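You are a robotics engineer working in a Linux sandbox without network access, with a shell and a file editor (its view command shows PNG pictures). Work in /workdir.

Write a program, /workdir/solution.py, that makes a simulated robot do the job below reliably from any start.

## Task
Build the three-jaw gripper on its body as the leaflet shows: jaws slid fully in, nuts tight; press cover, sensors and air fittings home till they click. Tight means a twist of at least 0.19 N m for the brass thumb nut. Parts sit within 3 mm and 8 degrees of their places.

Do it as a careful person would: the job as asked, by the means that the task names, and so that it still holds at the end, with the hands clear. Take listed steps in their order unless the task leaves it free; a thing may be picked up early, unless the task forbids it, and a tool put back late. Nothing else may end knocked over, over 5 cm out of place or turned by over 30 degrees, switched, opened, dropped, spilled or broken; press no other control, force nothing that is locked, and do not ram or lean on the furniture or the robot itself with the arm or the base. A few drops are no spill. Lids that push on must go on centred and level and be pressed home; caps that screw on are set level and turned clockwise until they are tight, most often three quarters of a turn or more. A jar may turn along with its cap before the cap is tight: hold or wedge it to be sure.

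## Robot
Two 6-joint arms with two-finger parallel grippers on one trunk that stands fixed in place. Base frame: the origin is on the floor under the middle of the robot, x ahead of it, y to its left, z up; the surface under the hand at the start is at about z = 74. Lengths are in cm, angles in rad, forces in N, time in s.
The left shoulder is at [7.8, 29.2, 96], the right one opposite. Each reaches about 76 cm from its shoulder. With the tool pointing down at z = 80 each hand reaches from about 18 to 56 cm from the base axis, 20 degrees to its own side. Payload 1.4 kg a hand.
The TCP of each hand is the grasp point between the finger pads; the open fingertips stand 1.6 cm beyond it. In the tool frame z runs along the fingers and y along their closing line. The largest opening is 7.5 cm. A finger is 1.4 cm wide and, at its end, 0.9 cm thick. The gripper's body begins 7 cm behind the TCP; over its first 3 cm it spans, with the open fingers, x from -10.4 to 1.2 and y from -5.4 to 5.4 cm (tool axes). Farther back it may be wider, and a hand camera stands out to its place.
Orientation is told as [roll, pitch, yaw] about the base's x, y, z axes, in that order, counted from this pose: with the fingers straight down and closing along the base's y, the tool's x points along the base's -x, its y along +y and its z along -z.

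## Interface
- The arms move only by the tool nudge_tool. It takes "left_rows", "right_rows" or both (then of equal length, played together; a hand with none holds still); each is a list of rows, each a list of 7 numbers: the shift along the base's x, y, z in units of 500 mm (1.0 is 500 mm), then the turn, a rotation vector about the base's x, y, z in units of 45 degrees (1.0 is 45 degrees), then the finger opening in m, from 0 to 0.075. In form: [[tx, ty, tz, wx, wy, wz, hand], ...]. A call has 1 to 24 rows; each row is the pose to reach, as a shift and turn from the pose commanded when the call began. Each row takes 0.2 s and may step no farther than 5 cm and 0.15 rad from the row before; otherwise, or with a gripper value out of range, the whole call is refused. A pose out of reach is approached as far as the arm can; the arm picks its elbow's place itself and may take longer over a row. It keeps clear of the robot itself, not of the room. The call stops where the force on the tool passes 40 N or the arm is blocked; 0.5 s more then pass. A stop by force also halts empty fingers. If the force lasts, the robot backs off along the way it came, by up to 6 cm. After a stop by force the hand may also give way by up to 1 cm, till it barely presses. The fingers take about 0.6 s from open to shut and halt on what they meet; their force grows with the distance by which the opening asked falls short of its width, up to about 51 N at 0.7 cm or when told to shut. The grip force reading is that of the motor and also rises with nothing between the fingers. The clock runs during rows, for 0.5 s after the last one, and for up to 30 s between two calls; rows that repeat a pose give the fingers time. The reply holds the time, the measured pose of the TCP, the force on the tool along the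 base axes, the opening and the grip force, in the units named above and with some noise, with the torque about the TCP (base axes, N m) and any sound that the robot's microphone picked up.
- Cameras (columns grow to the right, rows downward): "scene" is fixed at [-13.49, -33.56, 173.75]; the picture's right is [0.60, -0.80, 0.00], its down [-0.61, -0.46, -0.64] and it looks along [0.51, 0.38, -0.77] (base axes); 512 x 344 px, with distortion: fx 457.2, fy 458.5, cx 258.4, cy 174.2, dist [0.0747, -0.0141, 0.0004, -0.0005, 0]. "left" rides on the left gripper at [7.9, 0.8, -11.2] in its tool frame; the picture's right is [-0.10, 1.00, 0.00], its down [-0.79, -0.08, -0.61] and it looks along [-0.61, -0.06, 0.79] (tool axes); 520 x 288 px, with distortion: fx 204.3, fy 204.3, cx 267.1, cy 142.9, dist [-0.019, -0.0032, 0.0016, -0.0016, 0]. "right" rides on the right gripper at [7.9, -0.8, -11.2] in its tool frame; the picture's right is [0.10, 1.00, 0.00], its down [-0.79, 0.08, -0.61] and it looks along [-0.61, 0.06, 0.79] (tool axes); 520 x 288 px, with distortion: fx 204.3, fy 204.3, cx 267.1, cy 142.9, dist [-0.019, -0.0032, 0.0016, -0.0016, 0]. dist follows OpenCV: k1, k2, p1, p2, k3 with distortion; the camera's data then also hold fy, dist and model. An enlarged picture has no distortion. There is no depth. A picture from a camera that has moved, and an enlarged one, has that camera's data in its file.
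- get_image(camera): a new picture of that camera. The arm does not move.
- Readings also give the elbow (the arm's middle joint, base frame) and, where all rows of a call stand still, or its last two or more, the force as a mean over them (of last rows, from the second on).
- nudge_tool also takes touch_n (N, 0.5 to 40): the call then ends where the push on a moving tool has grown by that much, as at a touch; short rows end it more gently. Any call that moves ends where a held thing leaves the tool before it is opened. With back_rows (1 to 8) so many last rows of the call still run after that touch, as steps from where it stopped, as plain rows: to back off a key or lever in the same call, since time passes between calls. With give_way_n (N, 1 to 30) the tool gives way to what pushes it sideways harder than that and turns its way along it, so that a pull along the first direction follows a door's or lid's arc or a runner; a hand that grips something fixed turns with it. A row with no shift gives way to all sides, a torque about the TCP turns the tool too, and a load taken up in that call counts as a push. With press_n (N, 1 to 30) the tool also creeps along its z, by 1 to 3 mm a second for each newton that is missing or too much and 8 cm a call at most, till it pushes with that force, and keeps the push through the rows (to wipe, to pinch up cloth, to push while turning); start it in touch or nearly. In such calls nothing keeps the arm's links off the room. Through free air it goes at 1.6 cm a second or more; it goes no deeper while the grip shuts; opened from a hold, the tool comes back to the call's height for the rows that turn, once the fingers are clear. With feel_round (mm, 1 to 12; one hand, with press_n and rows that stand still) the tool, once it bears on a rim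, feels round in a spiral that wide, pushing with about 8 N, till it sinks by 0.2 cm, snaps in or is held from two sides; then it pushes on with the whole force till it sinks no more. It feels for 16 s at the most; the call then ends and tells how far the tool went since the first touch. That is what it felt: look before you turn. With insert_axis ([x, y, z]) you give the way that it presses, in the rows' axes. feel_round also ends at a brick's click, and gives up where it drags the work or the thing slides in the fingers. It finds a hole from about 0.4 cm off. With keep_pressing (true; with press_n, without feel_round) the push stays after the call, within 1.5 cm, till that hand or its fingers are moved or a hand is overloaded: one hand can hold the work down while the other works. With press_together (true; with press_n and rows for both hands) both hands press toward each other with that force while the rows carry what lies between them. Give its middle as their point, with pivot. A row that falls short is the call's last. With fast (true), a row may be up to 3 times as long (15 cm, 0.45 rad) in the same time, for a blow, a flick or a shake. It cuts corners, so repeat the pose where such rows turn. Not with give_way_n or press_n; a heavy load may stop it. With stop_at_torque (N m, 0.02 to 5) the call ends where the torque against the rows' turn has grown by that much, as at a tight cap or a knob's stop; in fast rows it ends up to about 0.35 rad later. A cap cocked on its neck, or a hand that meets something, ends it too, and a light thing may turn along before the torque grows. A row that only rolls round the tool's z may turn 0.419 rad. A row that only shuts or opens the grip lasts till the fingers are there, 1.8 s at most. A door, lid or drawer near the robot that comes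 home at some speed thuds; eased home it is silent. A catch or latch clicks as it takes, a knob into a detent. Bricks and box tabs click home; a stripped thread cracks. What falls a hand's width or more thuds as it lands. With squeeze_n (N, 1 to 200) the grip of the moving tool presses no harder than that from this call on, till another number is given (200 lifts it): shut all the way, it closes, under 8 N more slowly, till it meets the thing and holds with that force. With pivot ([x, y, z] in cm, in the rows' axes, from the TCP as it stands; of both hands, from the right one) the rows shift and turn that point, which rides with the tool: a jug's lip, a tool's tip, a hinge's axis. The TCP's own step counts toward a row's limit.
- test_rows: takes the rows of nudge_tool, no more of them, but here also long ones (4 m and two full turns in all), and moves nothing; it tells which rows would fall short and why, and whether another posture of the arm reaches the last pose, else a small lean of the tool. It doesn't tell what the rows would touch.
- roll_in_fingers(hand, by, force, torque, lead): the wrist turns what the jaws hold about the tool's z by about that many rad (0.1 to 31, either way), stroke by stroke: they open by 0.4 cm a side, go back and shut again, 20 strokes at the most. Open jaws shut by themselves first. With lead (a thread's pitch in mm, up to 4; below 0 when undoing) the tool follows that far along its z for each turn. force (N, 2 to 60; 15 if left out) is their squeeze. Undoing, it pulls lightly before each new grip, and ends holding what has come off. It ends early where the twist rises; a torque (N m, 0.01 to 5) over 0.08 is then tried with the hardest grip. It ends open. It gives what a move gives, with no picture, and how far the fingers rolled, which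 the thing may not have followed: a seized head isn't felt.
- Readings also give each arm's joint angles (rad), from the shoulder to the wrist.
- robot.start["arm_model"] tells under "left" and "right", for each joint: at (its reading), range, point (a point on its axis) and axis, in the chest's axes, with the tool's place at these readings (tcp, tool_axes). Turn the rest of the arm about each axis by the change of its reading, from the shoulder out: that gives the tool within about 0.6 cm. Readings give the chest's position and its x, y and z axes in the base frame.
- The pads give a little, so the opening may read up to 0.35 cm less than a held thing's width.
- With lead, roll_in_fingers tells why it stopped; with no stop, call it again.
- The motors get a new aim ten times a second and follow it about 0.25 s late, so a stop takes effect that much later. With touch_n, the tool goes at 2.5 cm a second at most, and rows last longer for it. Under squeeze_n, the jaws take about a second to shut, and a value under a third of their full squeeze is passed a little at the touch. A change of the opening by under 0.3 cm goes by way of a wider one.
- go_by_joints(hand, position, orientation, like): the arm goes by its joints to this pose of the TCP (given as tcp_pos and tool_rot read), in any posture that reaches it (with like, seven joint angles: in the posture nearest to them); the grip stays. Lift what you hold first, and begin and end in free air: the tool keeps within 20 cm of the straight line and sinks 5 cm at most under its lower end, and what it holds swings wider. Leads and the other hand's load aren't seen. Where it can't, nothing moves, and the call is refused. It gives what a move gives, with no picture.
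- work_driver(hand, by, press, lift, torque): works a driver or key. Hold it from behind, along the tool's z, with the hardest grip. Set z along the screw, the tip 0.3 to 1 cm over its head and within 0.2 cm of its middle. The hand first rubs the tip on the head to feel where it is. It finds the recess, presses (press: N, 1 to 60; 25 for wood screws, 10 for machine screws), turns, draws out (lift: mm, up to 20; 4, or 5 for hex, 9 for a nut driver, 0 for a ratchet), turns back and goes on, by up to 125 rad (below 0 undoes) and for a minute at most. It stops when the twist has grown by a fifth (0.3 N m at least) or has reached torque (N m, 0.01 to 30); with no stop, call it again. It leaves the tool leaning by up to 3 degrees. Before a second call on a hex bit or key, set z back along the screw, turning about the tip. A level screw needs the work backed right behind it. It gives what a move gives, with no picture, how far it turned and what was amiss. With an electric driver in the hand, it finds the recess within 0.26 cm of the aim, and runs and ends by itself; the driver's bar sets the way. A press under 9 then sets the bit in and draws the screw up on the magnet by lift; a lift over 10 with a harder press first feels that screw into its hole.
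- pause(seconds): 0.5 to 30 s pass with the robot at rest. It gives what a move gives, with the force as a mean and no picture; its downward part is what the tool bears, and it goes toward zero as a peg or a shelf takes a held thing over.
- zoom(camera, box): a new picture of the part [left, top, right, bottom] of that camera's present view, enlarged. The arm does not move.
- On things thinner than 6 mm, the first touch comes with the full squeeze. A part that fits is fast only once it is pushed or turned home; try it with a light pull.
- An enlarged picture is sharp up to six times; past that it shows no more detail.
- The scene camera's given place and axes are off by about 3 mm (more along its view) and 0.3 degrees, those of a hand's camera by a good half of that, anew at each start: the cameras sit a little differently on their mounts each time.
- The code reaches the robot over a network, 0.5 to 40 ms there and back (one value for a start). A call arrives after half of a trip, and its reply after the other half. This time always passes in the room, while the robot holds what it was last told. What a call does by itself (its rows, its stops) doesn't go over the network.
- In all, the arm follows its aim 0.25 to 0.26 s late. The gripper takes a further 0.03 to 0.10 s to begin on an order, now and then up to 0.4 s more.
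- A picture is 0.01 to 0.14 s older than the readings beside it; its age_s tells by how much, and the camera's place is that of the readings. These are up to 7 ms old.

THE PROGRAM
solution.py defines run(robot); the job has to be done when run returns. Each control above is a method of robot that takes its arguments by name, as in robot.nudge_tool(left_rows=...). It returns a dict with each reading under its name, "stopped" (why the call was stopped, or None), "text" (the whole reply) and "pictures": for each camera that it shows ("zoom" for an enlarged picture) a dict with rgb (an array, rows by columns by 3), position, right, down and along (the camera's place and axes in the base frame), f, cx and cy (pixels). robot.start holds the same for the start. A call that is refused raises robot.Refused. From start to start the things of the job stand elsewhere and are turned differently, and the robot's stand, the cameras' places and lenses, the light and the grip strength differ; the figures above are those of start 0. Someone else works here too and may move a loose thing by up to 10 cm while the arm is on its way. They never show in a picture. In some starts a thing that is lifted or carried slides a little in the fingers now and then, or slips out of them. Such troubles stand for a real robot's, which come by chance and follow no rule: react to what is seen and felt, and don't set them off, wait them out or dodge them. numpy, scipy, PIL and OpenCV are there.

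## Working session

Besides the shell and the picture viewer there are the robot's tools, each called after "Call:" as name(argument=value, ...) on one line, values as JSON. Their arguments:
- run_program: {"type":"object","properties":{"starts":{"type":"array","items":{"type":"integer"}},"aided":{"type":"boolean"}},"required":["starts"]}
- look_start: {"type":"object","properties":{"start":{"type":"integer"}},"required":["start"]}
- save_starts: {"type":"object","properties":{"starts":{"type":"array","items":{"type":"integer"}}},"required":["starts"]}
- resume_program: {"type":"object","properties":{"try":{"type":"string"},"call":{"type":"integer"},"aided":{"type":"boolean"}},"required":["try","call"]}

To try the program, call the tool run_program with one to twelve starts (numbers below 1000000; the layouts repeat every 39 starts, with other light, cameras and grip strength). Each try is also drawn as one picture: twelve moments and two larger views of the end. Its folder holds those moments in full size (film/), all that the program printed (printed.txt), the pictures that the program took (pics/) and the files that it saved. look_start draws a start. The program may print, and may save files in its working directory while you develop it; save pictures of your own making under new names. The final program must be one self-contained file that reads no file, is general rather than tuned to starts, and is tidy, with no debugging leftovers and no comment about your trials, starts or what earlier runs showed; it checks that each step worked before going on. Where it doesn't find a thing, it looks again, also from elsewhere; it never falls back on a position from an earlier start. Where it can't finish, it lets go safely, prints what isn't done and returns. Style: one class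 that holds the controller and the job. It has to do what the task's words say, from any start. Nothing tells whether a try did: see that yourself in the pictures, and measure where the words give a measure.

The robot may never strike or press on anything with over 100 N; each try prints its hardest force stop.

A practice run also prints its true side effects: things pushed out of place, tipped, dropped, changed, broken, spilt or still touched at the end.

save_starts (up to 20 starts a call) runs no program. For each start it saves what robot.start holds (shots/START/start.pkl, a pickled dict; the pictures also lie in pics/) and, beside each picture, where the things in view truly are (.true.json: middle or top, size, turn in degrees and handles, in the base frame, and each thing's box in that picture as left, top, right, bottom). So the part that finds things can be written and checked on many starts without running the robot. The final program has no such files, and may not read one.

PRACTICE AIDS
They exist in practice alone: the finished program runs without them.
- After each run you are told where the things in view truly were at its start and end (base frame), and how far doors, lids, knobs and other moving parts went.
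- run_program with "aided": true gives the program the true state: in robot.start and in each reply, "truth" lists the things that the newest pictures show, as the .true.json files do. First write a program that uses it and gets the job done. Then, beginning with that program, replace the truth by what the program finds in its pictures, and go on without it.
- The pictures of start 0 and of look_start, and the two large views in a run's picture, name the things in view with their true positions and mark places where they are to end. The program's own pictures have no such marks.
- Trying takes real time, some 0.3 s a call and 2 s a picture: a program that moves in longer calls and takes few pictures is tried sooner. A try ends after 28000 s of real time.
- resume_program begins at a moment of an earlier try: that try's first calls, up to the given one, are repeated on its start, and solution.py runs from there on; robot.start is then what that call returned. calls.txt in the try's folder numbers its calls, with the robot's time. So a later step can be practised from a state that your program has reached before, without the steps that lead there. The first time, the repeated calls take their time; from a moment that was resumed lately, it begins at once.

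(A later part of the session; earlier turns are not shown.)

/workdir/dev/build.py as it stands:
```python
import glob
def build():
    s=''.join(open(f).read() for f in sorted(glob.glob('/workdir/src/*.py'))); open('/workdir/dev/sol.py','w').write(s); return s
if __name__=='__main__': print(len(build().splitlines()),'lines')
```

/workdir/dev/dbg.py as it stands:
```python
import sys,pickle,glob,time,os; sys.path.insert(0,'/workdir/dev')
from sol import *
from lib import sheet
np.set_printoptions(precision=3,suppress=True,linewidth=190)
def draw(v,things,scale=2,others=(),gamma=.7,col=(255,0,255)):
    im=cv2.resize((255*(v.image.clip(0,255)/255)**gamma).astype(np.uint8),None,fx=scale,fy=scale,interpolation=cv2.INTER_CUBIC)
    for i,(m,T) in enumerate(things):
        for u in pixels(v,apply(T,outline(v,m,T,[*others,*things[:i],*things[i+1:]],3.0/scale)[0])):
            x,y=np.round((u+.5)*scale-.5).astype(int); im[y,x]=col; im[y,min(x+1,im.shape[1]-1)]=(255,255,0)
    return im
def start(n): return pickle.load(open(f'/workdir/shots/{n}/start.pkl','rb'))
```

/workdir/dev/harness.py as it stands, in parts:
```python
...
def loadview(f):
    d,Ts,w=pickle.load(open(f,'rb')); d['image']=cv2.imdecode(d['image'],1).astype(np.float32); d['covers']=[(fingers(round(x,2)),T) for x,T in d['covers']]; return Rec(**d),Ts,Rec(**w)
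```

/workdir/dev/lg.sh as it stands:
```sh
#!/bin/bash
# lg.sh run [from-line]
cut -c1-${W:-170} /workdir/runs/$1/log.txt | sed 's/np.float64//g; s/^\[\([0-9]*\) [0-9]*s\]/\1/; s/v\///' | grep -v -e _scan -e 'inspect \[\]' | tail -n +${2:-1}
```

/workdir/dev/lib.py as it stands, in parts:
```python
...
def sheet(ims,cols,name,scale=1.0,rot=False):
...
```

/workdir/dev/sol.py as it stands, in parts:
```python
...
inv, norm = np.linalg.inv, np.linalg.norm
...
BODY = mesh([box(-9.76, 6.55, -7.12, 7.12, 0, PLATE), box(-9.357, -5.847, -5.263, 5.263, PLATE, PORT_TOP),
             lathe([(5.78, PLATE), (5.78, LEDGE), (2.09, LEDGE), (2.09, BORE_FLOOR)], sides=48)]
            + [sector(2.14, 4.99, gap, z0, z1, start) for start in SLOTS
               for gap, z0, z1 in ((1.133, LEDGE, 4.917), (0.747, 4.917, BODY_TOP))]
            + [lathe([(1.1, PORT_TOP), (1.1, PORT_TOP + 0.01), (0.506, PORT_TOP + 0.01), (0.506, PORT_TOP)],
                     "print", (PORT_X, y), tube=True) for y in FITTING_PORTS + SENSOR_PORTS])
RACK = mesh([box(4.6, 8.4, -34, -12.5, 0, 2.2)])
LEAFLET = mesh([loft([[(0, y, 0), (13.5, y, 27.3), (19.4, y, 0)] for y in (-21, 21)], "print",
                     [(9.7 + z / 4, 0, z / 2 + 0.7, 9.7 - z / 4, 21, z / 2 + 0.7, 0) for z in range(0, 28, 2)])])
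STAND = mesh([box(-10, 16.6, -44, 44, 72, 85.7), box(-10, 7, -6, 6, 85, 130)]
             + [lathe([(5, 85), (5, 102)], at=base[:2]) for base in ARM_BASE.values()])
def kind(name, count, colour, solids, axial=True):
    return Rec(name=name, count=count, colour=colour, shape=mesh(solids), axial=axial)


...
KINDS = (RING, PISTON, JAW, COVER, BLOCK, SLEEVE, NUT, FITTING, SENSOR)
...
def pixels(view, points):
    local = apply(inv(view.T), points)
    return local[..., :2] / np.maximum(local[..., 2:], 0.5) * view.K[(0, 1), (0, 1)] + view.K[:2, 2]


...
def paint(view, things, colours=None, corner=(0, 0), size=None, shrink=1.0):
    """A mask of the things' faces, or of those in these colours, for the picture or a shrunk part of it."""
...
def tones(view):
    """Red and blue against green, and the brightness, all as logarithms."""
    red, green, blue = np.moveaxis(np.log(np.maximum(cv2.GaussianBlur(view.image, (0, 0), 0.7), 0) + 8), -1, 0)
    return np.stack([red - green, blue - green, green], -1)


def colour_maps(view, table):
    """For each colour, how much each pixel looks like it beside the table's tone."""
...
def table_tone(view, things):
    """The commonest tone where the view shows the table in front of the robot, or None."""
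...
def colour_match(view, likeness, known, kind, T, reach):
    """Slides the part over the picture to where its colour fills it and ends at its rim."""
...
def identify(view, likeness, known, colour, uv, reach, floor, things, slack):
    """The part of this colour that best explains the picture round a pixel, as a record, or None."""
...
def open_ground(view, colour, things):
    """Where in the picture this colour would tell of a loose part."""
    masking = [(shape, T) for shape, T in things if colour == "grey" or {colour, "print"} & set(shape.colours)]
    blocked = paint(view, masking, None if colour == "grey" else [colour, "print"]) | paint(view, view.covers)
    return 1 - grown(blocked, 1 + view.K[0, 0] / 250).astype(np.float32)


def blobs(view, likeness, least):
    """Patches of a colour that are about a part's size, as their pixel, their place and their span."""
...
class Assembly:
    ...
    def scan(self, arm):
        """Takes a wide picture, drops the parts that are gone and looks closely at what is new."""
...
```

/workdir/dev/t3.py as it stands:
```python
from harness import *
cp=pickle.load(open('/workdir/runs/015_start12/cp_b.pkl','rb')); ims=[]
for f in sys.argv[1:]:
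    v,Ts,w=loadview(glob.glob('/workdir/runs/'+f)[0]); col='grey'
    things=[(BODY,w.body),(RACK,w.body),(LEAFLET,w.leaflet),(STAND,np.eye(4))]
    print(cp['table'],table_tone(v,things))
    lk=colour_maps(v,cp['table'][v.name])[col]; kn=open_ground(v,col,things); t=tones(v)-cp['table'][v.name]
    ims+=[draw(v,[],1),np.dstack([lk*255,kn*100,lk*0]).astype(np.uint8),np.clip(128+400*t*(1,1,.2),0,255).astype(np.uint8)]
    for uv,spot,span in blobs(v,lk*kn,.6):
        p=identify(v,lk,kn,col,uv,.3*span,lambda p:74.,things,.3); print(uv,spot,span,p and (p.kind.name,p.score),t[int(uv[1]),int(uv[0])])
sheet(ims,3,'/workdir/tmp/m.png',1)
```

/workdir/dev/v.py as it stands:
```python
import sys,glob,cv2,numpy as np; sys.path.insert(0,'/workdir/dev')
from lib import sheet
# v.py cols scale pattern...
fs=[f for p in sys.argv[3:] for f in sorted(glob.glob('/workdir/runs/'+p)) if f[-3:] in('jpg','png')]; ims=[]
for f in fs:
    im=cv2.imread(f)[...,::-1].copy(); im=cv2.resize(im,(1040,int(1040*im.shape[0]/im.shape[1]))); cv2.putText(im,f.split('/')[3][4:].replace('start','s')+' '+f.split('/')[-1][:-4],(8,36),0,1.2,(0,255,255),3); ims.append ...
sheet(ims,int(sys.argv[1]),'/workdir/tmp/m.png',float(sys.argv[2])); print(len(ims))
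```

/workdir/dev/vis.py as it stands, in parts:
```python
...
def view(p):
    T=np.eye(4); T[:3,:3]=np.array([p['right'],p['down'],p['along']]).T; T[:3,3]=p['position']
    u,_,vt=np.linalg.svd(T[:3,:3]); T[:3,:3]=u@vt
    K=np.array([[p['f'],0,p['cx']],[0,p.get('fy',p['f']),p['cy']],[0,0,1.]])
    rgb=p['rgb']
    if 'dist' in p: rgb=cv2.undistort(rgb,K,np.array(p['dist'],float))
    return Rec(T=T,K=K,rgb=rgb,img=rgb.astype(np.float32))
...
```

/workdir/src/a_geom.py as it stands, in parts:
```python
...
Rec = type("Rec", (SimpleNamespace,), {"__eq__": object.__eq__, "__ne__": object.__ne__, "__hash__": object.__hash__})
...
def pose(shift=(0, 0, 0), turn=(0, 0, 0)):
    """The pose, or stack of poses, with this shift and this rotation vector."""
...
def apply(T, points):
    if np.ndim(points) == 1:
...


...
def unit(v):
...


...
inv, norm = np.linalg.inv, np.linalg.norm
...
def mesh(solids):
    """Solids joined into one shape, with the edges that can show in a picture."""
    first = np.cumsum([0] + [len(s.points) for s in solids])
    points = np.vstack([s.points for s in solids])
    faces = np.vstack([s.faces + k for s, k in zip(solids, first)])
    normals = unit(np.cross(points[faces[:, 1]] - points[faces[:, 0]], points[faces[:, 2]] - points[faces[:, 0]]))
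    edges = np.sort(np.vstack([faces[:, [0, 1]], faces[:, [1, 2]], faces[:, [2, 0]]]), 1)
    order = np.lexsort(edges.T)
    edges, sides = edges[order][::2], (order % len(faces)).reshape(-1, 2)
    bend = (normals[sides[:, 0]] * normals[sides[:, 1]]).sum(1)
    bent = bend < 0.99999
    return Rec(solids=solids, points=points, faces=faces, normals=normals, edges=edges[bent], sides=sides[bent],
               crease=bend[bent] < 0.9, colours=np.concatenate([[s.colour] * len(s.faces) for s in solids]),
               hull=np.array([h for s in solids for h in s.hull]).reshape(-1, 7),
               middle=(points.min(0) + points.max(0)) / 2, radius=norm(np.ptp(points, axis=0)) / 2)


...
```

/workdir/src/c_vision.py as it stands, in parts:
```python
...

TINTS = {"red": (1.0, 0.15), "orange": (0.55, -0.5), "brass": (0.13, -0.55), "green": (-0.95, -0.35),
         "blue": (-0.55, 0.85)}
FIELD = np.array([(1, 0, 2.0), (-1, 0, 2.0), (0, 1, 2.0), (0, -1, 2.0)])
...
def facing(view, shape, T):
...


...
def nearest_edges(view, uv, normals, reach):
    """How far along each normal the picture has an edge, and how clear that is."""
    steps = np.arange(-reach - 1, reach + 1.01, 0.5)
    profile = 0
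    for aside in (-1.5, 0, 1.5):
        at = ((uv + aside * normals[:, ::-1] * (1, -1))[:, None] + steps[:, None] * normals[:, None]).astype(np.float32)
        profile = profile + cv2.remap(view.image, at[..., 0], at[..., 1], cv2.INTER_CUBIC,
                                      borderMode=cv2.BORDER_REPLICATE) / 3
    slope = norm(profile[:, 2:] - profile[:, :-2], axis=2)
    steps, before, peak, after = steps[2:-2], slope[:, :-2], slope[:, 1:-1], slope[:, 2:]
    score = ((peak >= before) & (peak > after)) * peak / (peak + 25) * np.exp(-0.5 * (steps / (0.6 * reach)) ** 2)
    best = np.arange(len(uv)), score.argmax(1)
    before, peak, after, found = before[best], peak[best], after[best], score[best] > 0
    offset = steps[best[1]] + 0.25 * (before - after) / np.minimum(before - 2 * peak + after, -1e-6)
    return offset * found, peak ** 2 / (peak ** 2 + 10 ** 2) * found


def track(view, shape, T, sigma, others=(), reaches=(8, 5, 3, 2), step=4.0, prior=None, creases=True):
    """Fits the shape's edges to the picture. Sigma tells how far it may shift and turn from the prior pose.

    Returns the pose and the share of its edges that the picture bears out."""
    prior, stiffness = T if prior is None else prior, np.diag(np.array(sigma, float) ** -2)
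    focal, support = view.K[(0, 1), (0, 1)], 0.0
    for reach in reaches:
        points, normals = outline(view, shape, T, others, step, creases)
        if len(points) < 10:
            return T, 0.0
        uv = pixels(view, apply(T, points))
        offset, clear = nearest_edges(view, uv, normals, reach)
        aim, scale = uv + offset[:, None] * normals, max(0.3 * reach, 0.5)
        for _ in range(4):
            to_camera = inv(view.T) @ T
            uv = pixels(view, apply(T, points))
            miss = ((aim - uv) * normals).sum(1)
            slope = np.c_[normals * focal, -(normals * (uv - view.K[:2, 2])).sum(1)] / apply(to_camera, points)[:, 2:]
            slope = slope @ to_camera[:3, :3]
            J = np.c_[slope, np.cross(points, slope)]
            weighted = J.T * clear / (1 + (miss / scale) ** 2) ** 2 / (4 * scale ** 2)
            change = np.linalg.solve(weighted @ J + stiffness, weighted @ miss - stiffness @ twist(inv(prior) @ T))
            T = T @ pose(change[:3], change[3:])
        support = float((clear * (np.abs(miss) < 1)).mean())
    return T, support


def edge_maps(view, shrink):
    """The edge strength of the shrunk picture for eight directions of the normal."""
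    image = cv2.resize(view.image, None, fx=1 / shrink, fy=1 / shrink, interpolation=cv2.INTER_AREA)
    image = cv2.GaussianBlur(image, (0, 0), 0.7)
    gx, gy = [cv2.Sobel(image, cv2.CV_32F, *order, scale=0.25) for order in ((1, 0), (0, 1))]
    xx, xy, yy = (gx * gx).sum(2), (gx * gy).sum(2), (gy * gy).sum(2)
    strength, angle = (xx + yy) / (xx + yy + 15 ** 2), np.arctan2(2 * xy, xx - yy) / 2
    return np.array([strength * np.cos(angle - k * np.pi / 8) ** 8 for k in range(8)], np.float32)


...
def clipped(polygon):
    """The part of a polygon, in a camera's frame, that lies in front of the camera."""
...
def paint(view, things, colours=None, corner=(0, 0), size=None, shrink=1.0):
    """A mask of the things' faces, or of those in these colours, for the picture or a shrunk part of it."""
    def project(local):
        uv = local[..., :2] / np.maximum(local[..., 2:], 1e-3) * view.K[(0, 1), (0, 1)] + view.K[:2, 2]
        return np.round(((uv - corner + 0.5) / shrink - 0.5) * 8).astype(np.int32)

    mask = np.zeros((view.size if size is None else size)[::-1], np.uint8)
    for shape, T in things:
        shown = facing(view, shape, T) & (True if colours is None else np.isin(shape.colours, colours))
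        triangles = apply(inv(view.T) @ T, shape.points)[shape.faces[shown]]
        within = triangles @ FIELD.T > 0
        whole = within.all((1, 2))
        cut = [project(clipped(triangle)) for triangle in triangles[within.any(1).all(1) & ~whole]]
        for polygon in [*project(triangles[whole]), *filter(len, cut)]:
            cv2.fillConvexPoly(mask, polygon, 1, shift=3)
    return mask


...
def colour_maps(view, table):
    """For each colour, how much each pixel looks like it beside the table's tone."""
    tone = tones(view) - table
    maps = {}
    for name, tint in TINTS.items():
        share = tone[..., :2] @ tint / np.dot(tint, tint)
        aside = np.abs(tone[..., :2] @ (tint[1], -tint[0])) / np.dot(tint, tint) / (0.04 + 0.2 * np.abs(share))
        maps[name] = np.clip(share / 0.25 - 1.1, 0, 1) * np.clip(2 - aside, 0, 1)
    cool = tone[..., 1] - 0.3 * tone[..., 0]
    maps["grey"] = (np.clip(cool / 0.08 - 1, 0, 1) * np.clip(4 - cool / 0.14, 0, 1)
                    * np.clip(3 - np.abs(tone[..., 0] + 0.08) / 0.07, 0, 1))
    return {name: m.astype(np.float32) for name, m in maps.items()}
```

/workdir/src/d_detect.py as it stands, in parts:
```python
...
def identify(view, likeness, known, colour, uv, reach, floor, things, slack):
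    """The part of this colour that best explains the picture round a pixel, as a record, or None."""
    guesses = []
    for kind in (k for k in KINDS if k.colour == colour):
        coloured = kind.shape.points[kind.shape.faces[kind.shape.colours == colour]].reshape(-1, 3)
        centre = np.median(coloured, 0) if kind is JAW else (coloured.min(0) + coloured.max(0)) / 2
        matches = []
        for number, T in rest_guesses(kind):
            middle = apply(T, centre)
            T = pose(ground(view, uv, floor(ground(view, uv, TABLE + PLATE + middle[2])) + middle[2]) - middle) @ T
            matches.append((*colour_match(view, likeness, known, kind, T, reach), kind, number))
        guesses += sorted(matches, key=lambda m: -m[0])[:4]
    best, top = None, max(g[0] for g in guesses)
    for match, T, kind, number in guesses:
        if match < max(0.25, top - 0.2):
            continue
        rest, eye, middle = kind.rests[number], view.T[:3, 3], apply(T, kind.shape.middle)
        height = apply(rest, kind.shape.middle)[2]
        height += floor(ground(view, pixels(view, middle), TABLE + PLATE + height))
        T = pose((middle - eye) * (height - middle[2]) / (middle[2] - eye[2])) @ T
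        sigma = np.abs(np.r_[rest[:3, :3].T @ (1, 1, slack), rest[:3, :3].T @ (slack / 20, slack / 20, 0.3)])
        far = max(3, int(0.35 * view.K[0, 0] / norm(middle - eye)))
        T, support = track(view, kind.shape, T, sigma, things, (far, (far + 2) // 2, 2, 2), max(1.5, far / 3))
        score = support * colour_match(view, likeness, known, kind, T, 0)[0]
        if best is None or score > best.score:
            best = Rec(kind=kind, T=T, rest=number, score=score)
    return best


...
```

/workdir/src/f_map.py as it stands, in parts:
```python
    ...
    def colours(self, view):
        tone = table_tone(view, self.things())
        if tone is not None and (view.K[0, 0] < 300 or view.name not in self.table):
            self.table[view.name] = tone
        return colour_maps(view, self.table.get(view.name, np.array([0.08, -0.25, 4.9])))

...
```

```bash
cd /workdir && dev/lg.sh 021_start12; python3 dev/v.py 2 0.7 '021_start12/v/*done.jpg'
```

```text
0 plan ((0.5825371996607748), 'right', array([41.348, -3.211, 78.274]))
4 096_inspect [('jaw', 0, 0.43)]
7 take jaw right miss [ 0.035 -0.187 -0.157] pitch 12.383 0.584
8 take jaw right miss [-0.056  0.05  -0.01 ] pitch 12.383 0.584
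9 097_between 0.566 [-0.03   0.054  0.005  0.003  0.002  0.014]
10 gripped 0.47 0.6 54.6 [-0.045  0.05  -0.01 ]
13 098_held 0.487 [-0.007  0.008 -0.054  0.007  0.007  0.009] [0.043 0.001 1.02 ]
14 099_body 0.581 [-0.006  0.079 -0.057 -0.005  0.007  0.011]
16 100_held 0.469 [ 0.01  -0.004 -0.02  -0.002 -0.     0.001] [ 0.053 -0.002  1.   ]
17 101_body 0.622 [-0.199  0.076 -0.082 -0.004  0.003  0.009]
18 land [ 0.015 -0.172 -0.195]
19 land [ 0.031  0.036 -0.237]
21 push [ 0.869 -0.104 -0.147] [0.002 0.027 0.01 ] [ 7.223 -3.279 -1.541]
22 push [-0.2   -0.139 -0.071] [-0.005  0.01   0.002] [ 3.446 -0.235 -2.418]
24 eased [-0.148 -0.154 -0.091]
27 102_body 0.583 [-0.125  0.173  0.022  0.002  0.     0.006]
27 103_done 0.537 [ 0.066  0.048 -0.035  0.01   0.008  0.006]
27 plan ((0.6300466416314766), 'left', array([41.326,  3.44 , 78.274]))
33 107_inspect [('jaw', 0, 0.62)]
36 take jaw left miss [ 0.307 -0.254  0.05 ] pitch 11.611 0.639
37 take jaw left miss [ 0.112 -0.135 -0.009] pitch 11.611 0.639
38 108_between 0.743 [ 0.072 -0.059  0.019 -0.004 -0.002  0.004]
39 gripped 0.46 0.6 55.0 [ 0.093 -0.106 -0.009]
42 109_held 0.748 [ 0.019  0.018 -0.067 -0.002  0.004 -0.   ] [0.264 0.02  0.951]
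43 110_body 0.73 [-0.106  0.058 -0.095  0.003  0.007 -0.005]
45 111_held 0.716 [-0.019 -0.002  0.025  0.001  0.004  0.001] [0.249 0.017 0.976]
46 112_body 0.765 [-0.111  0.089 -0.086  0.002  0.008 -0.004]
47 land [ 0.082 -0.046 -0.213]
49 push [ 1.292  0.075 -0.169] [-0.003  0.021 -0.01 ] [ 8.044  2.148 -2.462]
50 push [-0.133  0.13  -0.095] [ 0.005  0.007 -0.006] [ 9.25   2.035 -1.869]
51 push [-0.207  0.121 -0.047] [ 0.005  0.01  -0.005] [ 1.456 -0.273 -1.107]
53 eased [-0.108  0.17  -0.104]
56 113_body 0.747 [0.043 0.176 0.041 0.001 0.005 0.003]
56 114_done 0.773 [ 0.006  0.018 -0.118 -0.007  0.012  0.003]
56 plan ((4.136989190621345), 'left', array([44.  , 19.36, 74.  ]))
59 116_inspect [('jaw', 0, 0.34)]
62 take jaw left miss [-0.015 -0.104 -0.025] pitch 30.465 0.922
63 117_between 0.331 [ 0.052  0.105 -0.001 -0.001 -0.005  0.06 ]
64 gripped 0.45 0.6 55.2 [ 0.014 -0.054 -0.055]
67 118_held 0.72 [ 0.145  0.004 -0.055 -0.02   0.006 -0.012] [0.201 0.025 0.987]
72 plan ((0.8203707792435707), 'left', array([47.097,  0.133, 78.274]))
76 121_inspect [('jaw', 0, 0.5)]
79 take jaw left miss [0.084 0.096 0.177] pitch 24.179 0.822
80 take jaw left miss [0.016 0.038 0.002] pitch 24.179 0.822
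81 122_between 0.668 [ 0.179 -0.06  -0.012  0.006  0.004  0.001]
82 gripped 0.43 0.6 55.2 [0.049 0.025 0.011]
85 123_held 0.717 [-0.091  0.043  0.025  0.023 -0.019 -0.012] [-0.316  0.018  1.228]
86 124_body 0.787 [ 0.112 -0.028  0.096 -0.002 -0.01   0.   ]
88 125_held 0.706 [ 0.008 -0.012  0.084 -0.013 -0.018  0.001] [-0.33   0.022  1.306]
89 126_body 0.817 [ 0.102  0.095 -0.006  0.004 -0.004  0.001]
90 land [ 0.034 -0.072  0.15 ]
92 push [ 2.463 -0.163  0.371] [-0.004 -0.017  0.006] [ 8.185 -3.337 -0.22 ]
93 push [ 0.988 -0.152  0.406] [ 0.002 -0.003 -0.003] [ 2.894 -0.318 -1.211]
94 push [-0.362 -0.085  0.45 ] [ 0.007  0.006 -0.004] [ 4.287 -3.715  0.797]
95 push [-0.577 -0.072  0.368] [ 0.003  0.017 -0.005] [-1.287  2.309  0.796]
97 eased [-0.479  0.026  0.49 ]
100 127_body 0.75 [ 0.157  0.157  0.096 -0.006 -0.014  0.005]
100 128_done 0.709 [-0.12   0.02   0.067  0.002  0.019 -0.006]
100 CHECKPOINT c
100 plan ((1.231679659504196), 'left', array([43.257,  0.12 , 79.64 ]))
103 TROUBLE the cover is not recognised from close by
107 132_inspect [('cover', 0, 0.51)]
107 plan ((1.1989507745667503), 'left', array([43.257,  0.12 , 79.64 ]))
110 TROUBLE the cover is not recognised from close by
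114 137_inspect [('cover', 0, 0.53)]
114 plan ((1.2019342850119021), 'left', array([43.257,  0.12 , 79.64 ]))
117 TROUBLE the cover is not recognised from close by
121 142_inspect [('cover', 0, 0.52)]
121 plan ((1.2006986169267213), 'left', array([43.257,  0.12 , 79.64 ]))
124 TROUBLE the cover is not recognised from close by
128 147_inspect [('cover', 0, 0.52)]
128 plan ((1.2044021323097658), 'left', array([43.257,  0.12 , 79.64 ]))
131 TROUBLE the cover is not recognised from close by
3
```

```bash
cd /workdir && python3 dev/v.py 3 0.55 '021_start12/v/11[67]*.jpg' '021_start12/v/12[1235]*.jpg' '021_start12/v/129*.jpg' '021_start12/v/130*.jpg' '021_start12/v/100*.jpg'
```

```text
9
```

View /workdir/tmp/m.png

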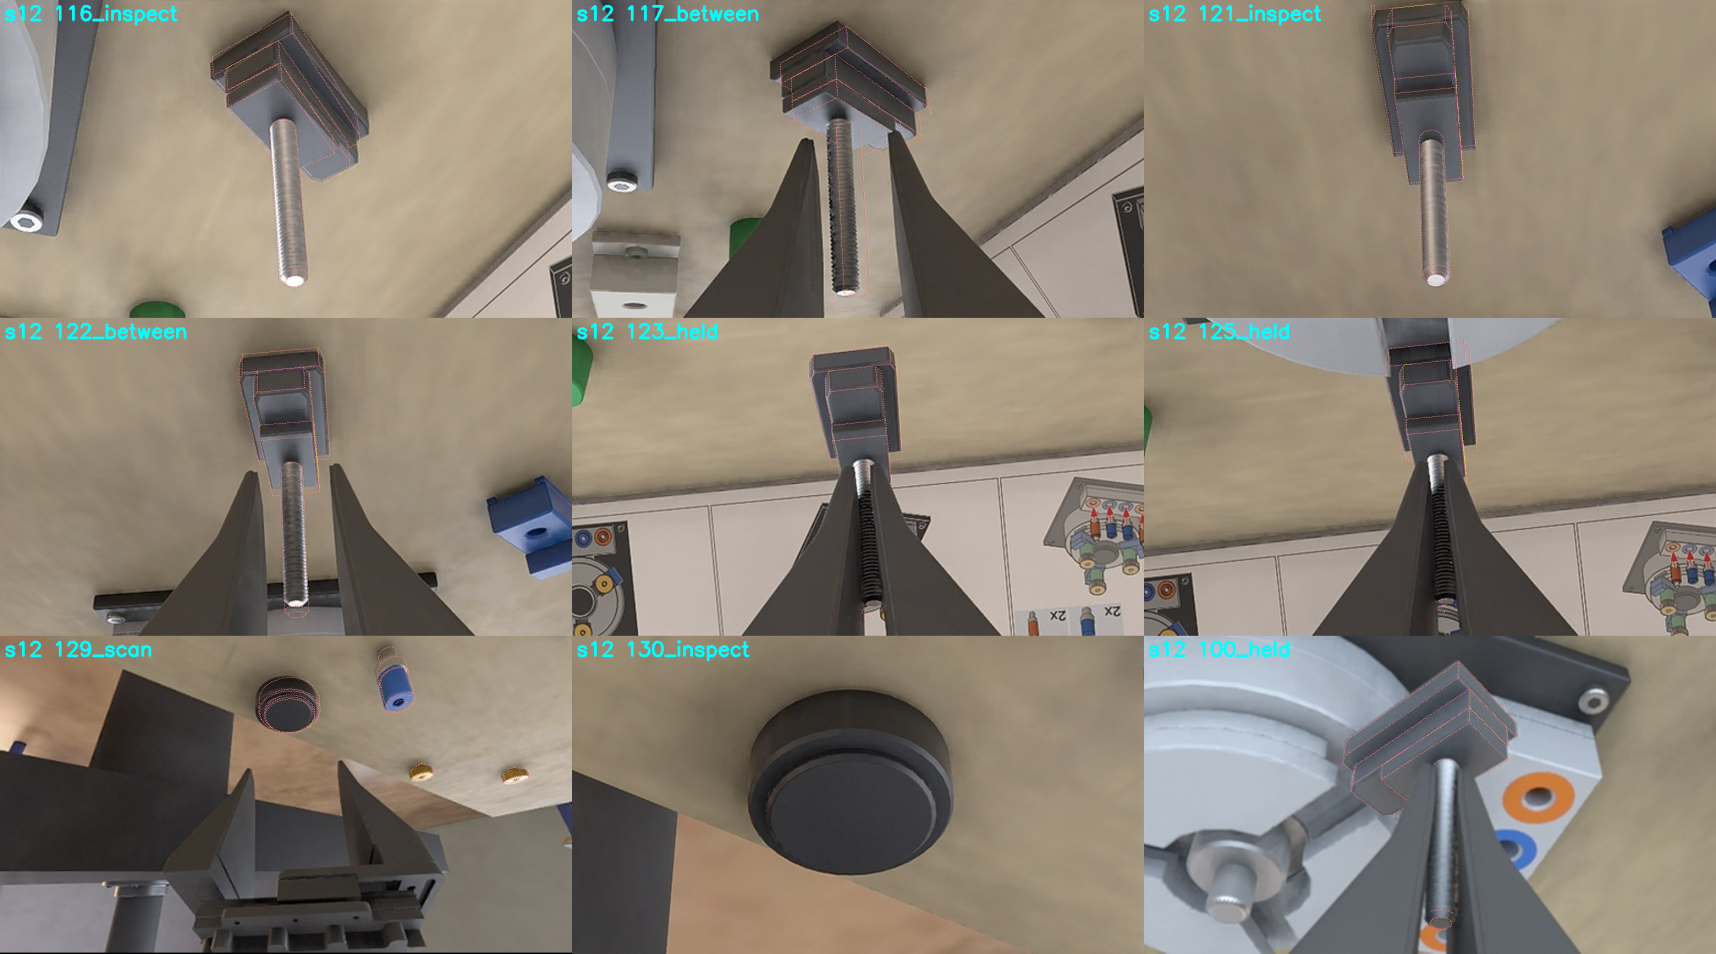

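```bash
cd /workdir/dev; python3 t3.py '021_start12/v/130*.pkl' '021_start12/v/116*.pkl' '021_start12/v/096*.pkl' | grep -v right
```

```text
[257.266 136.023] [23.156 -4.82  75.2  ] 4.421741758000129 ('cover', 0.532941941240865) [-0.12   0.296 -1.271]
[ 65.733 106.437] [50.072 -2.095 75.2  ] 5.52847266558582 ('jaw', 0.08959274852604432) [-0.156  0.314 -0.514]
[269.75  119.219] [55.182 -0.793 75.2  ] 6.652087255014221 ('jaw', 0.40941665295887064) [-0.109  0.247 -0.271]
[266.909 100.416] [25.076  7.373 75.2  ] 5.317170653640871 ('jaw', 0.4108221181661181) [-0.143  0.321 -1.051]
```

View /workdir/tmp/m.png

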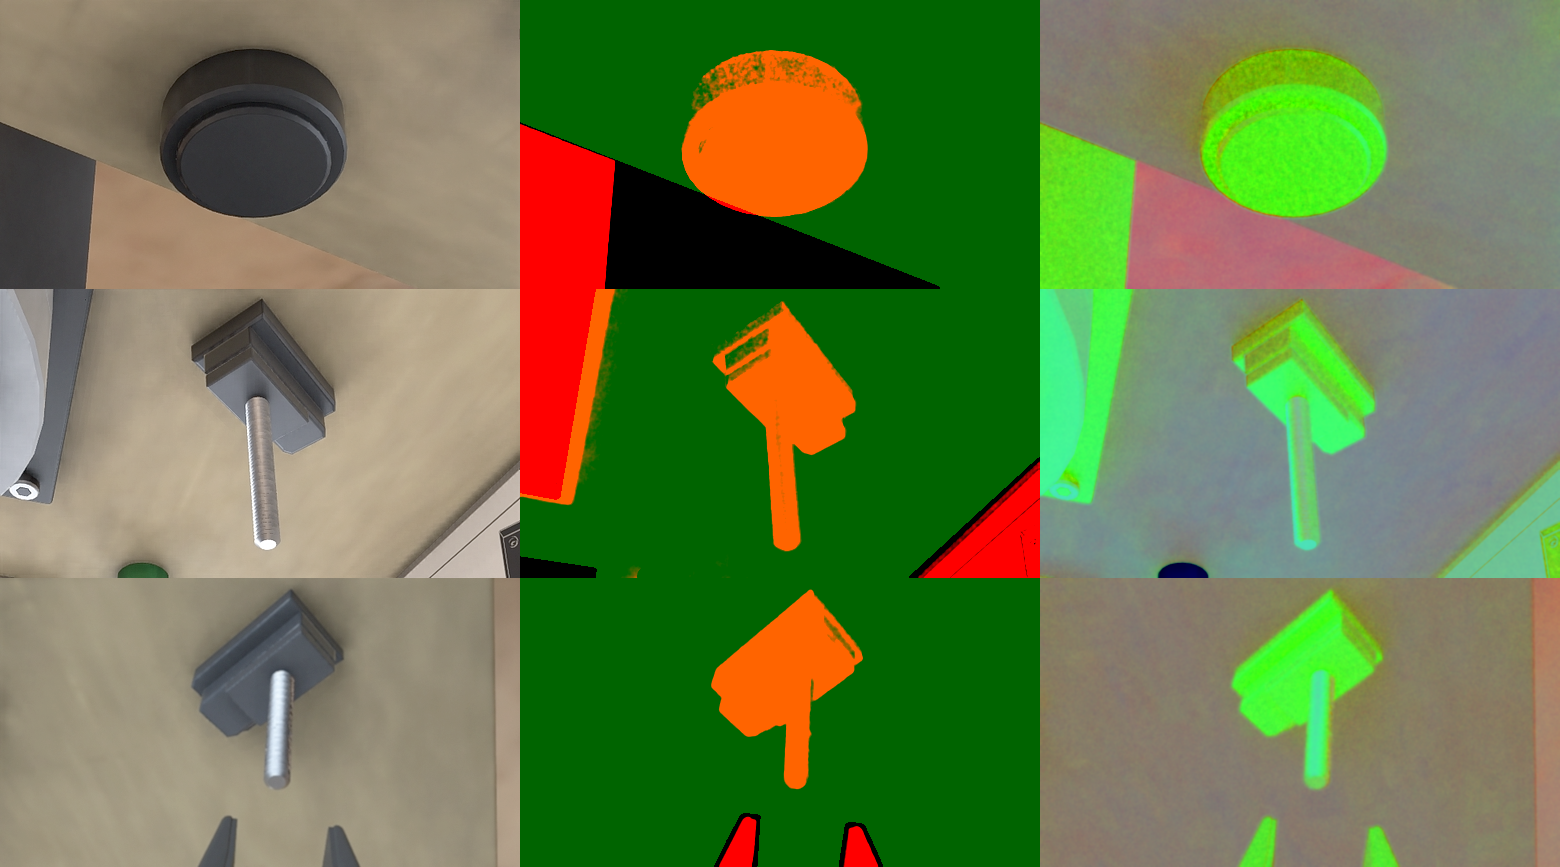

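```bash
cd /workdir/dev; python3 - <<'E'
from harness import *
cp=pickle.load(open('/workdir/runs/021_start12/cp_c.pkl','rb')); print(cp['table'],[(p.kind.name,p.T[:3,3].round(1).tolist()) for p in cp['loose']])
for f in sorted(glob.glob('/workdir/runs/021_start12/v/*scan.pkl')):
    v,Ts,w=loadview(f); things=[(BODY,w.body),(RACK,w.body),(LEAFLET,w.leaflet),(STAND,np.eye(4))]; print(f[-14:],v.name,table_tone(v,things))
v,Ts,w=loadview('/workdir/runs/021_start12/v/130_inspect.pkl')
for tab in (cp['table']['left'],table_tone(loadview('/workdir/runs/021_start12/v/129_scan.pkl')[0],things)):
    lk=colour_maps(v,tab)['grey']; kn=open_ground(v,'grey',things)
    for uv,spot,span in blobs(v,lk*kn,.6):
        p=identify(v,lk,kn,'grey',uv,.3*span,lambda p:74.,things,.3); print(uv,spot,span,p and (p.kind.name,p.score))
E
```

```text
{'right': array([ 0.07 , -0.217,  4.872], dtype=float32), 'left': array([ 0.13 , -0.236,  4.839], dtype=float32)} [('sensor', [56.1, -25.8, 73.7]), ('nut', [37.1, -14.7, 74.0]), ('sleeve', [41.6, -34.8, 73.9]), ('sleeve', [63.2, -35.7, 73.8]), ('fitting', [41.9, -26.1, 74.0]), ('fitting', [29.1, -8.2, 74.0]), ('cover', [22.4, -5.4, 74.0]), ('sleeve', [53.8, -11.5, 73.8]), ('block', [52.4, 13.3, 73.6]), ('nut', [22.5, -25.1, 73.9]), ('nut', [28.8, -36.8, 74.0]), ('block', [47.4, 32.5, 73.6]), ('block', [31.5, 34.6, 74.0])]
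v/095_scan.pkl right [ 0.07  -0.217  4.869]
v/106_scan.pkl left [ 0.125 -0.223  4.843]
v/115_scan.pkl left [ 0.106 -0.195  4.881]
v/120_scan.pkl left [ 0.13  -0.235  4.837]
v/129_scan.pkl left [ 0.114 -0.198  4.826]
v/133_scan.pkl left [ 0.129 -0.246  4.883]
v/134_scan.pkl left [ 0.114 -0.198  4.887]
v/138_scan.pkl left [ 0.129 -0.247  4.81 ]
v/139_scan.pkl left [ 0.116 -0.2    4.91 ]
v/143_scan.pkl left [ 0.128 -0.245  4.905]
v/144_scan.pkl left [ 0.114 -0.197  4.78 ]
v/148_scan.pkl left [ 0.128 -0.246  4.851]
v/149_scan.pkl left [ 0.115 -0.199  4.796]
[257.614 136.693] [23.142 -4.84  75.2  ] 4.427467700203597 ('cover', 0.3993421330694072)
[256.368 148.987] [22.785 -5.044 75.2  ] 4.508250765668244 ('piston', 0.16174048039921307)
```

```bash
cd /workdir/dev; cat > bench.py <<'E'
from harness import *
import json,re
def truth(n):
    out={}
    for f in glob.glob(f'/workdir/shots/{n%39}/pics/*.true.json'):
        for t in json.load(open(f))['things']:
            out[(t['name'],tuple(np.round(t['middle'])))]=t
    return list(out.values())
if __name__=='__main__':
    R={}; t0=time.process_time(); bad=[]
    for run in sys.argv[1:]:
        tr=truth(int(run.split('start')[1])); tone={}
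        for f in sorted(glob.glob(f'/workdir/runs/{run}/v/*_inspect.pkl')):
            v,Ts,w=loadview(f); things=[(BODY,w.body),(RACK,w.body),(LEAFLET,w.leaflet),(STAND,np.eye(4))]
            t=table_tone(v,things); t=tone[v.name]=t if t is not None else tone.get(v.name,np.array([.08,-.22,4.9]))
            maps=colour_maps(v,t)
            for th in tr:
                kind=[k for k in KINDS if k.name in th['name'].split()][0]; m=np.array(th['middle'])+(-.7,0,0)
                if norm(pixels(v,m)-v.size/2)>110: continue
                kn=open_ground(v,kind.colour,things); lk=maps[kind.colour]
                bl=sorted(blobs(v,lk*kn,.6),key=lambda b:norm(b[1]-m))[:1]
                if not bl or norm(bl[0][1]-m)>4: continue
                p=identify(v,lk,kn,kind.colour,bl[0][0],.3*bl[0][2],lambda p:74.,things,.3)
                yaw=0 if not p or kind.axial else (np.degrees(np.arctan2(p.T[1,0],p.T[0,0]))-th['turn_deg']+180)%360-180
                ok=p and p.kind is kind and abs(yaw)<4
                R.setdefault(kind.name,[]).append(f"{p.score*100:.0f}" + ('' if ok else f'!{p.kind.name}{yaw:.0f}') if p else '!')
                if not ok or p.score<.4: bad.append(draw(v,[(p.kind.shape,p.T)] if p else [],1))
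    for k,r in R.items(): print(k,' '.join(r))
    print(time.process_time()-t0); bad and sheet(bad[:12],3,'/workdir/tmp/m.png',1)
E
python3 -c "
import json,glob;print(json.load(open(glob.glob('/workdir/shots/0/pics/*scene.true.json')[0]))['things'][0])"
```

```text
{'name': 'red buffer ring', 'centre': [58.5, 28.4, 74.6], 'size': [3.9, 3.9, 1.2], 'yaw': -101.0, 'tilt': 0, 'foot_top_z': [74.0, 75.2], 'box': [230, 136, 243, 147]}
```

```bash
cd /workdir/dev; sed -i "s/t\['middle'\]/t['centre']/; s/th\['middle'\]/th['centre']/; s/th\['turn_deg'\]/th['yaw']/" bench.py; python3 bench.py 014_start0 014_start7 014_start16 014_start35 015_start0 015_start12 019_start12 021_start12 2>&1 | tail -12; ls ../runs/014_start0/v | head -30
```

```text
sensor 33 17 22 28 31 17
nut 58 40 65 41 39 43
sleeve 72 76 69 64
jaw 47!jaw-179 47 29!jaw4 58 25!jaw-6 43 54 63 46 64 69 64 45 64 45
piston 64 31 61
ring 60 56 64 60 63 59 64
block 69 69 62 47 72 75
cover 40 46 40 49 42 51 56 50 54 51 55
20.45135453
001_body.jpg
001_body.pkl
002_leaflet.jpg
002_leaflet.pkl
003_fingers.jpg
003_fingers.pkl
004_body.jpg
004_body.pkl
005_body.jpg
005_body.pkl
006_body.jpg
006_body.pkl
007_body.jpg
007_body.pkl
008_body.jpg
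008_body.pkl
009_fingers.jpg
009_fingers.pkl
010_body.jpg
010_body.pkl
011_body.jpg
011_body.pkl
012_body.jpg
012_body.pkl
013_body.jpg
013_body.pkl
014_body.jpg
014_body.pkl
015_body.jpg
015_body.pkl
```

View /workdir/tmp/m.png

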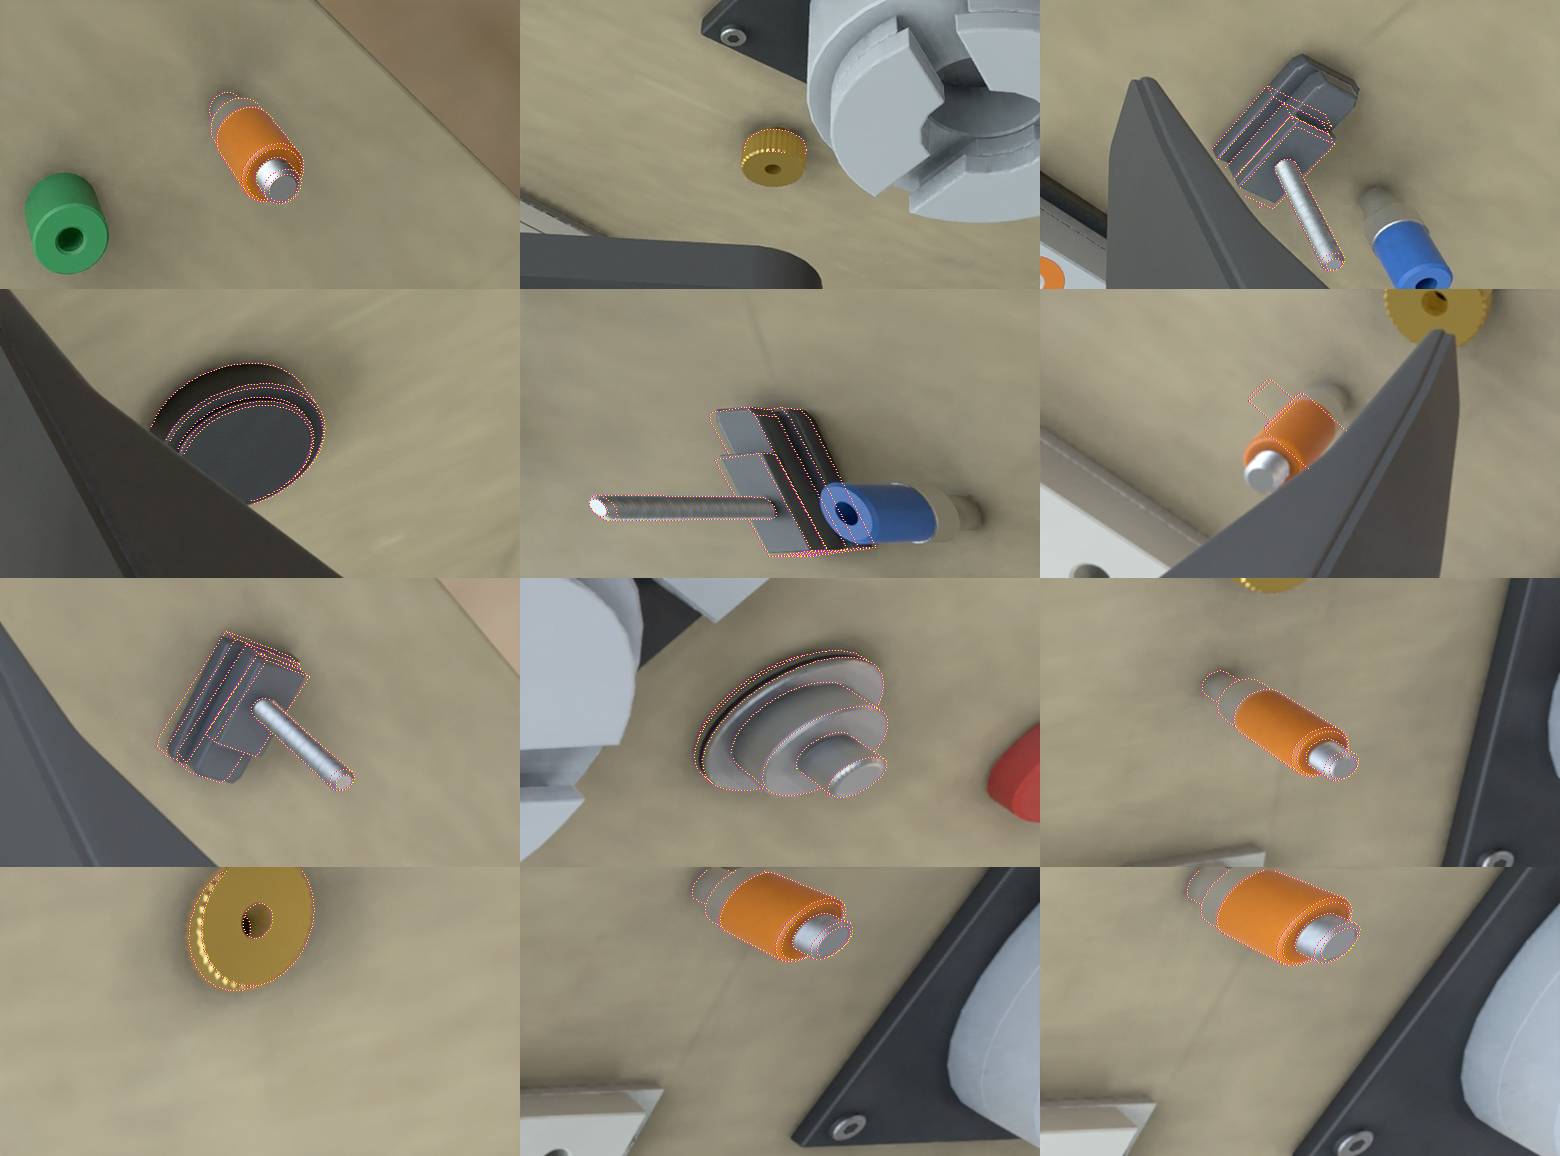

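```bash
cd /workdir/dev; cat > t4.py <<'E'
from bench import *
R={}
for run in sys.argv[1:]:
    tone={}
    for f in sorted(glob.glob(f'/workdir/runs/{run}/v/*_inspect.pkl')):
        v,Ts,w=loadview(f); things=[(BODY,w.body),(RACK,w.body),(LEAFLET,w.leaflet),(STAND,np.eye(4))]
        t=table_tone(v,things)
        if t is None: continue
        maps=colour_maps(v,t)
        for col in maps:
            kn=open_ground(v,col,things); lk=maps[col]
            for uv,spot,span in blobs(v,lk*kn,.6):
                if norm(uv-v.size/2)>90: continue
                p=identify(v,lk,kn,col,uv,.3*span,lambda p:74.,things,.3)
                if not p or p.score<.15: continue
                cm=colour_match(v,lk,kn,p.kind,p.T,0)[0]; m=cv2.erode(paint(v,[(p.kind.shape,p.T)],[col])*kn.astype(np.uint8),np.ones((5,5)))>0
                if m.sum()>100: R.setdefault(p.kind.name,[]).append(np.r_[p.score/cm,cm,np.percentile((tones(v)-t)[m],(10,50,90),axis=0).T.ravel()])
for k,r in R.items():
    r=np.array(r); print(k,len(r)); print(np.round(np.percentile(r,(0,50,100),axis=0),2))
E
python3 t4.py 015_start0 015_start12 021_start12
```

```text
sensor 6
[[ 0.21  0.49 -0.1   0.58  0.63 -1.02 -0.81 -0.6  -1.08 -0.9  -0.72]
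 [ 0.52  0.61 -0.02  0.61  0.65 -0.87 -0.7   0.19 -0.72 -0.49 -0.15]
 [ 0.71  0.82  0.63  0.67  0.7  -0.76 -0.6   0.27 -0.58 -0.2   0.1 ]]
nut 6
[[ 0.41  0.52  0.12  0.13  0.15 -0.9  -0.8  -0.7  -0.58 -0.44 -0.42]
 [ 0.55  0.92  0.13  0.14  0.21 -0.76 -0.67 -0.62 -0.54 -0.41 -0.33]
 [ 0.76  0.94  0.18  0.2   0.22 -0.64 -0.61 -0.52 -0.39 -0.31 -0.29]]
sleeve 4
[[ 0.75  0.85 -1.17 -1.12 -0.89 -0.5  -0.42 -0.32 -0.97 -0.65 -0.03]
 [ 0.81  0.87 -1.15 -1.02 -0.77 -0.42 -0.37 -0.3  -0.87 -0.16 -0.02]
 [ 0.87  0.88 -0.91 -0.83 -0.75 -0.39 -0.36 -0.24 -0.64 -0.    0.02]]
fitting 5
[[ 0.3   0.55 -0.9  -0.79 -0.59  0.64  0.73  0.74 -1.06 -0.69 -0.41]
 [ 0.7   0.86 -0.84 -0.61 -0.4   0.73  0.86  0.96 -0.94 -0.45 -0.34]
 [ 0.74  0.87 -0.45 -0.43 -0.33  0.87  0.93  1.02 -0.22 -0.13 -0.11]]
jaw 12
[[ 0.32  0.68 -0.29 -0.16 -0.13  0.09  0.22  0.3  -1.52 -0.78 -0.28]
 [ 0.58  0.82 -0.17 -0.15 -0.05  0.19  0.31  0.34 -1.05 -0.69 -0.11]
 [ 0.78  0.91 -0.15 -0.08 -0.    0.28  0.32  0.6  -0.89 -0.46  0.28]]
piston 3
[[ 0.38  0.8  -0.16 -0.11 -0.05  0.11  0.22  0.28 -0.86 -0.27  0.04]
 [ 0.72  0.82 -0.13 -0.1  -0.04  0.12  0.22  0.3  -0.73 -0.24  0.18]
 [ 0.75  0.89 -0.13 -0.07 -0.04  0.14  0.26  0.33 -0.6  -0.2   0.27]]
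ring 7
[[ 0.62  0.87  0.86  0.93  1.11  0.03  0.11  0.16 -1.77 -1.09 -1.05]
 [ 0.68  0.9   0.93  1.06  1.11  0.07  0.13  0.19 -1.47 -0.93 -0.9 ]
 [ 0.72  0.93  0.96  1.15  1.2   0.11  0.2   0.22 -1.29 -0.77 -0.7 ]]
block 6
[[ 0.52  0.85 -0.83 -0.75 -0.54  0.46  0.85  0.9  -1.3  -0.69 -0.53]
 [ 0.77  0.9  -0.74 -0.65 -0.38  0.75  0.89  0.91 -1.03 -0.62 -0.5 ]
 [ 0.83  0.92 -0.67 -0.55 -0.15  0.84  0.91  0.97 -1.   -0.57 -0.43]]
cover 11
[[ 0.47  0.69 -0.16 -0.14 -0.09  0.08  0.27  0.29 -1.72 -1.15 -1.05]
 [ 0.66  0.78 -0.15 -0.13 -0.02  0.11  0.28  0.3  -1.55 -1.09 -0.98]
 [ 0.71  0.9  -0.14 -0.12 -0.01  0.25  0.28  0.31 -1.22 -0.81 -0.71]]
```

```bash
cd /workdir && python3 - <<'E'
p='src/a_geom.py'; s=open(p).read()
s=s.replace('''               hull=np.array([h for s in solids''','''               centres=np.vstack([[s.points.mean(0)] * len(s.faces) for s in solids]),
               hull=np.array([h for s in solids''')
open(p,'w').write(s)
p='src/c_vision.py'; s=open(p).read()
a=s.index('        shown = facing(view, shape, T) & (True if'); b=s.index('    return mask\n')
s=s[:a]+'''        to_camera = inv(view.T) @ T
        triangles = apply(to_camera, shape.points)[shape.faces]
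        within = triangles @ FIELD.T > 0
        shown = np.flatnonzero(facing(view, shape, T) & within.any(1).all(1))
        whole, corners = within.all((1, 2)), project(triangles)
        values = np.isin(shape.colours, shape.colours if colours is None else colours).astype(int).tolist()
        for k in shown[np.argsort(-norm(apply(to_camera, shape.centres[shown]), axis=1))]:
            polygon = corners[k] if whole[k] else project(clipped(triangles[k]))
            if len(polygon):
                cv2.fillConvexPoly(mask, polygon, values[k], shift=3)
'''+s[b:]
s=s.replace('''    slope = norm(profile[:, 2:] - profile[:, :-2], axis=2)
''','''    slope = norm(profile[:, 2:] - profile[:, :-2], axis=2)
    slope *= np.sqrt(120 / (10 + np.clip(profile.mean((1, 2)), 20, 110)))[:, None]
''')
s=s.replace('''    cool = tone[..., 1] - 0.3 * tone[..., 0]
''','''    cool = tone[..., 1] - 0.3 * tone[..., 0] + 0.15 * np.clip(-tone[..., 2] - 0.7, 0, 0.7)
''')
s=s.replace('"orange": (0.55, -0.5), "brass": (0.13, -0.55)','"orange": (0.58, -0.6), "brass": (0.14, -0.58)')
s=s.replace('''def edge_maps(''','''def polish(view, shape, T, sigma, others=(), prior=None):
    """Fits again from poses nearer, farther and turned, as far as sigma allows, and keeps the best fit."""
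    ray = T[:3, :3].T @ unit(apply(T, shape.middle) - view.T[:3, 3])
    best = track(view, shape, T, sigma, others, (4, 3, 2), 3, prior)
    for size in (1.0, 0.5):
        turn = size * np.minimum(sigma[3:], 0.12) * (np.array(sigma[3:]) > 0.045)
        changes = [pose(size * min(np.abs(ray) @ sigma[:3], 0.35) * ray), pose(turn=turn)][:1 + turn.any()]
        for change in (C for change in changes for C in (change, inv(change))):
            middle = pose(shape.middle)
            fit = track(view, shape, best[0] @ middle @ change @ inv(middle), sigma, others, (5, 3, 2, 2), 3, prior)
            best = max(best, fit, key=lambda f: f[1])
    return best


def edge_maps(''')
open(p,'w').write(s)
p='src/d_detect.py'; s=open(p).read()
s=s.replace('''        guesses += sorted(matches, key=lambda m: -m[0])[:4]
    best, top = None, max(g[0] for g in guesses)''','''        guesses += sorted(matches, key=lambda m: -m[0])[:6]
    best, top = None, max(g[0] for g in guesses)''')
s=s.replace('''            best = Rec(kind=kind, T=T, rest=number, score=score)
    return best''','''            best = Rec(kind=kind, T=T, rest=number, score=score, sigma=sigma)
    if best and best.score > 0.15:
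        best.T, support = polish(view, best.kind.shape, best.T, best.sigma, things)
        best.score = support * colour_match(view, likeness, known, best.kind, best.T, 0)[0]
    return best''')
open(p,'w').write(s)
p='src/f_map.py'; s=open(p).read()
s=s.replace('''        if tone is not None and (view.K[0, 0] < 300 or view.name not in self.table):
''','''        if tone is not None:
''')
open(p,'w').write(s)
E
python3 dev/build.py; cd dev;  python3 bench.py 015_start0 015_start12 019_start12 021_start12 2>&1 | tail -12
```

```text
1269 lines
sensor 52 32 46 47 47 67
nut 72 45 68 50 47 61
sleeve 76 79 74 67
jaw 49!jaw-179 54 54 63 55 49 63 67 61 71 70 71 58 71 71
piston 69 53 64
ring 66 62 67 62 67 64 67
block 73 73 70 57 77 79
cover 59 56 69 66 72 66 72 68 70 68 72
56.553359204
```

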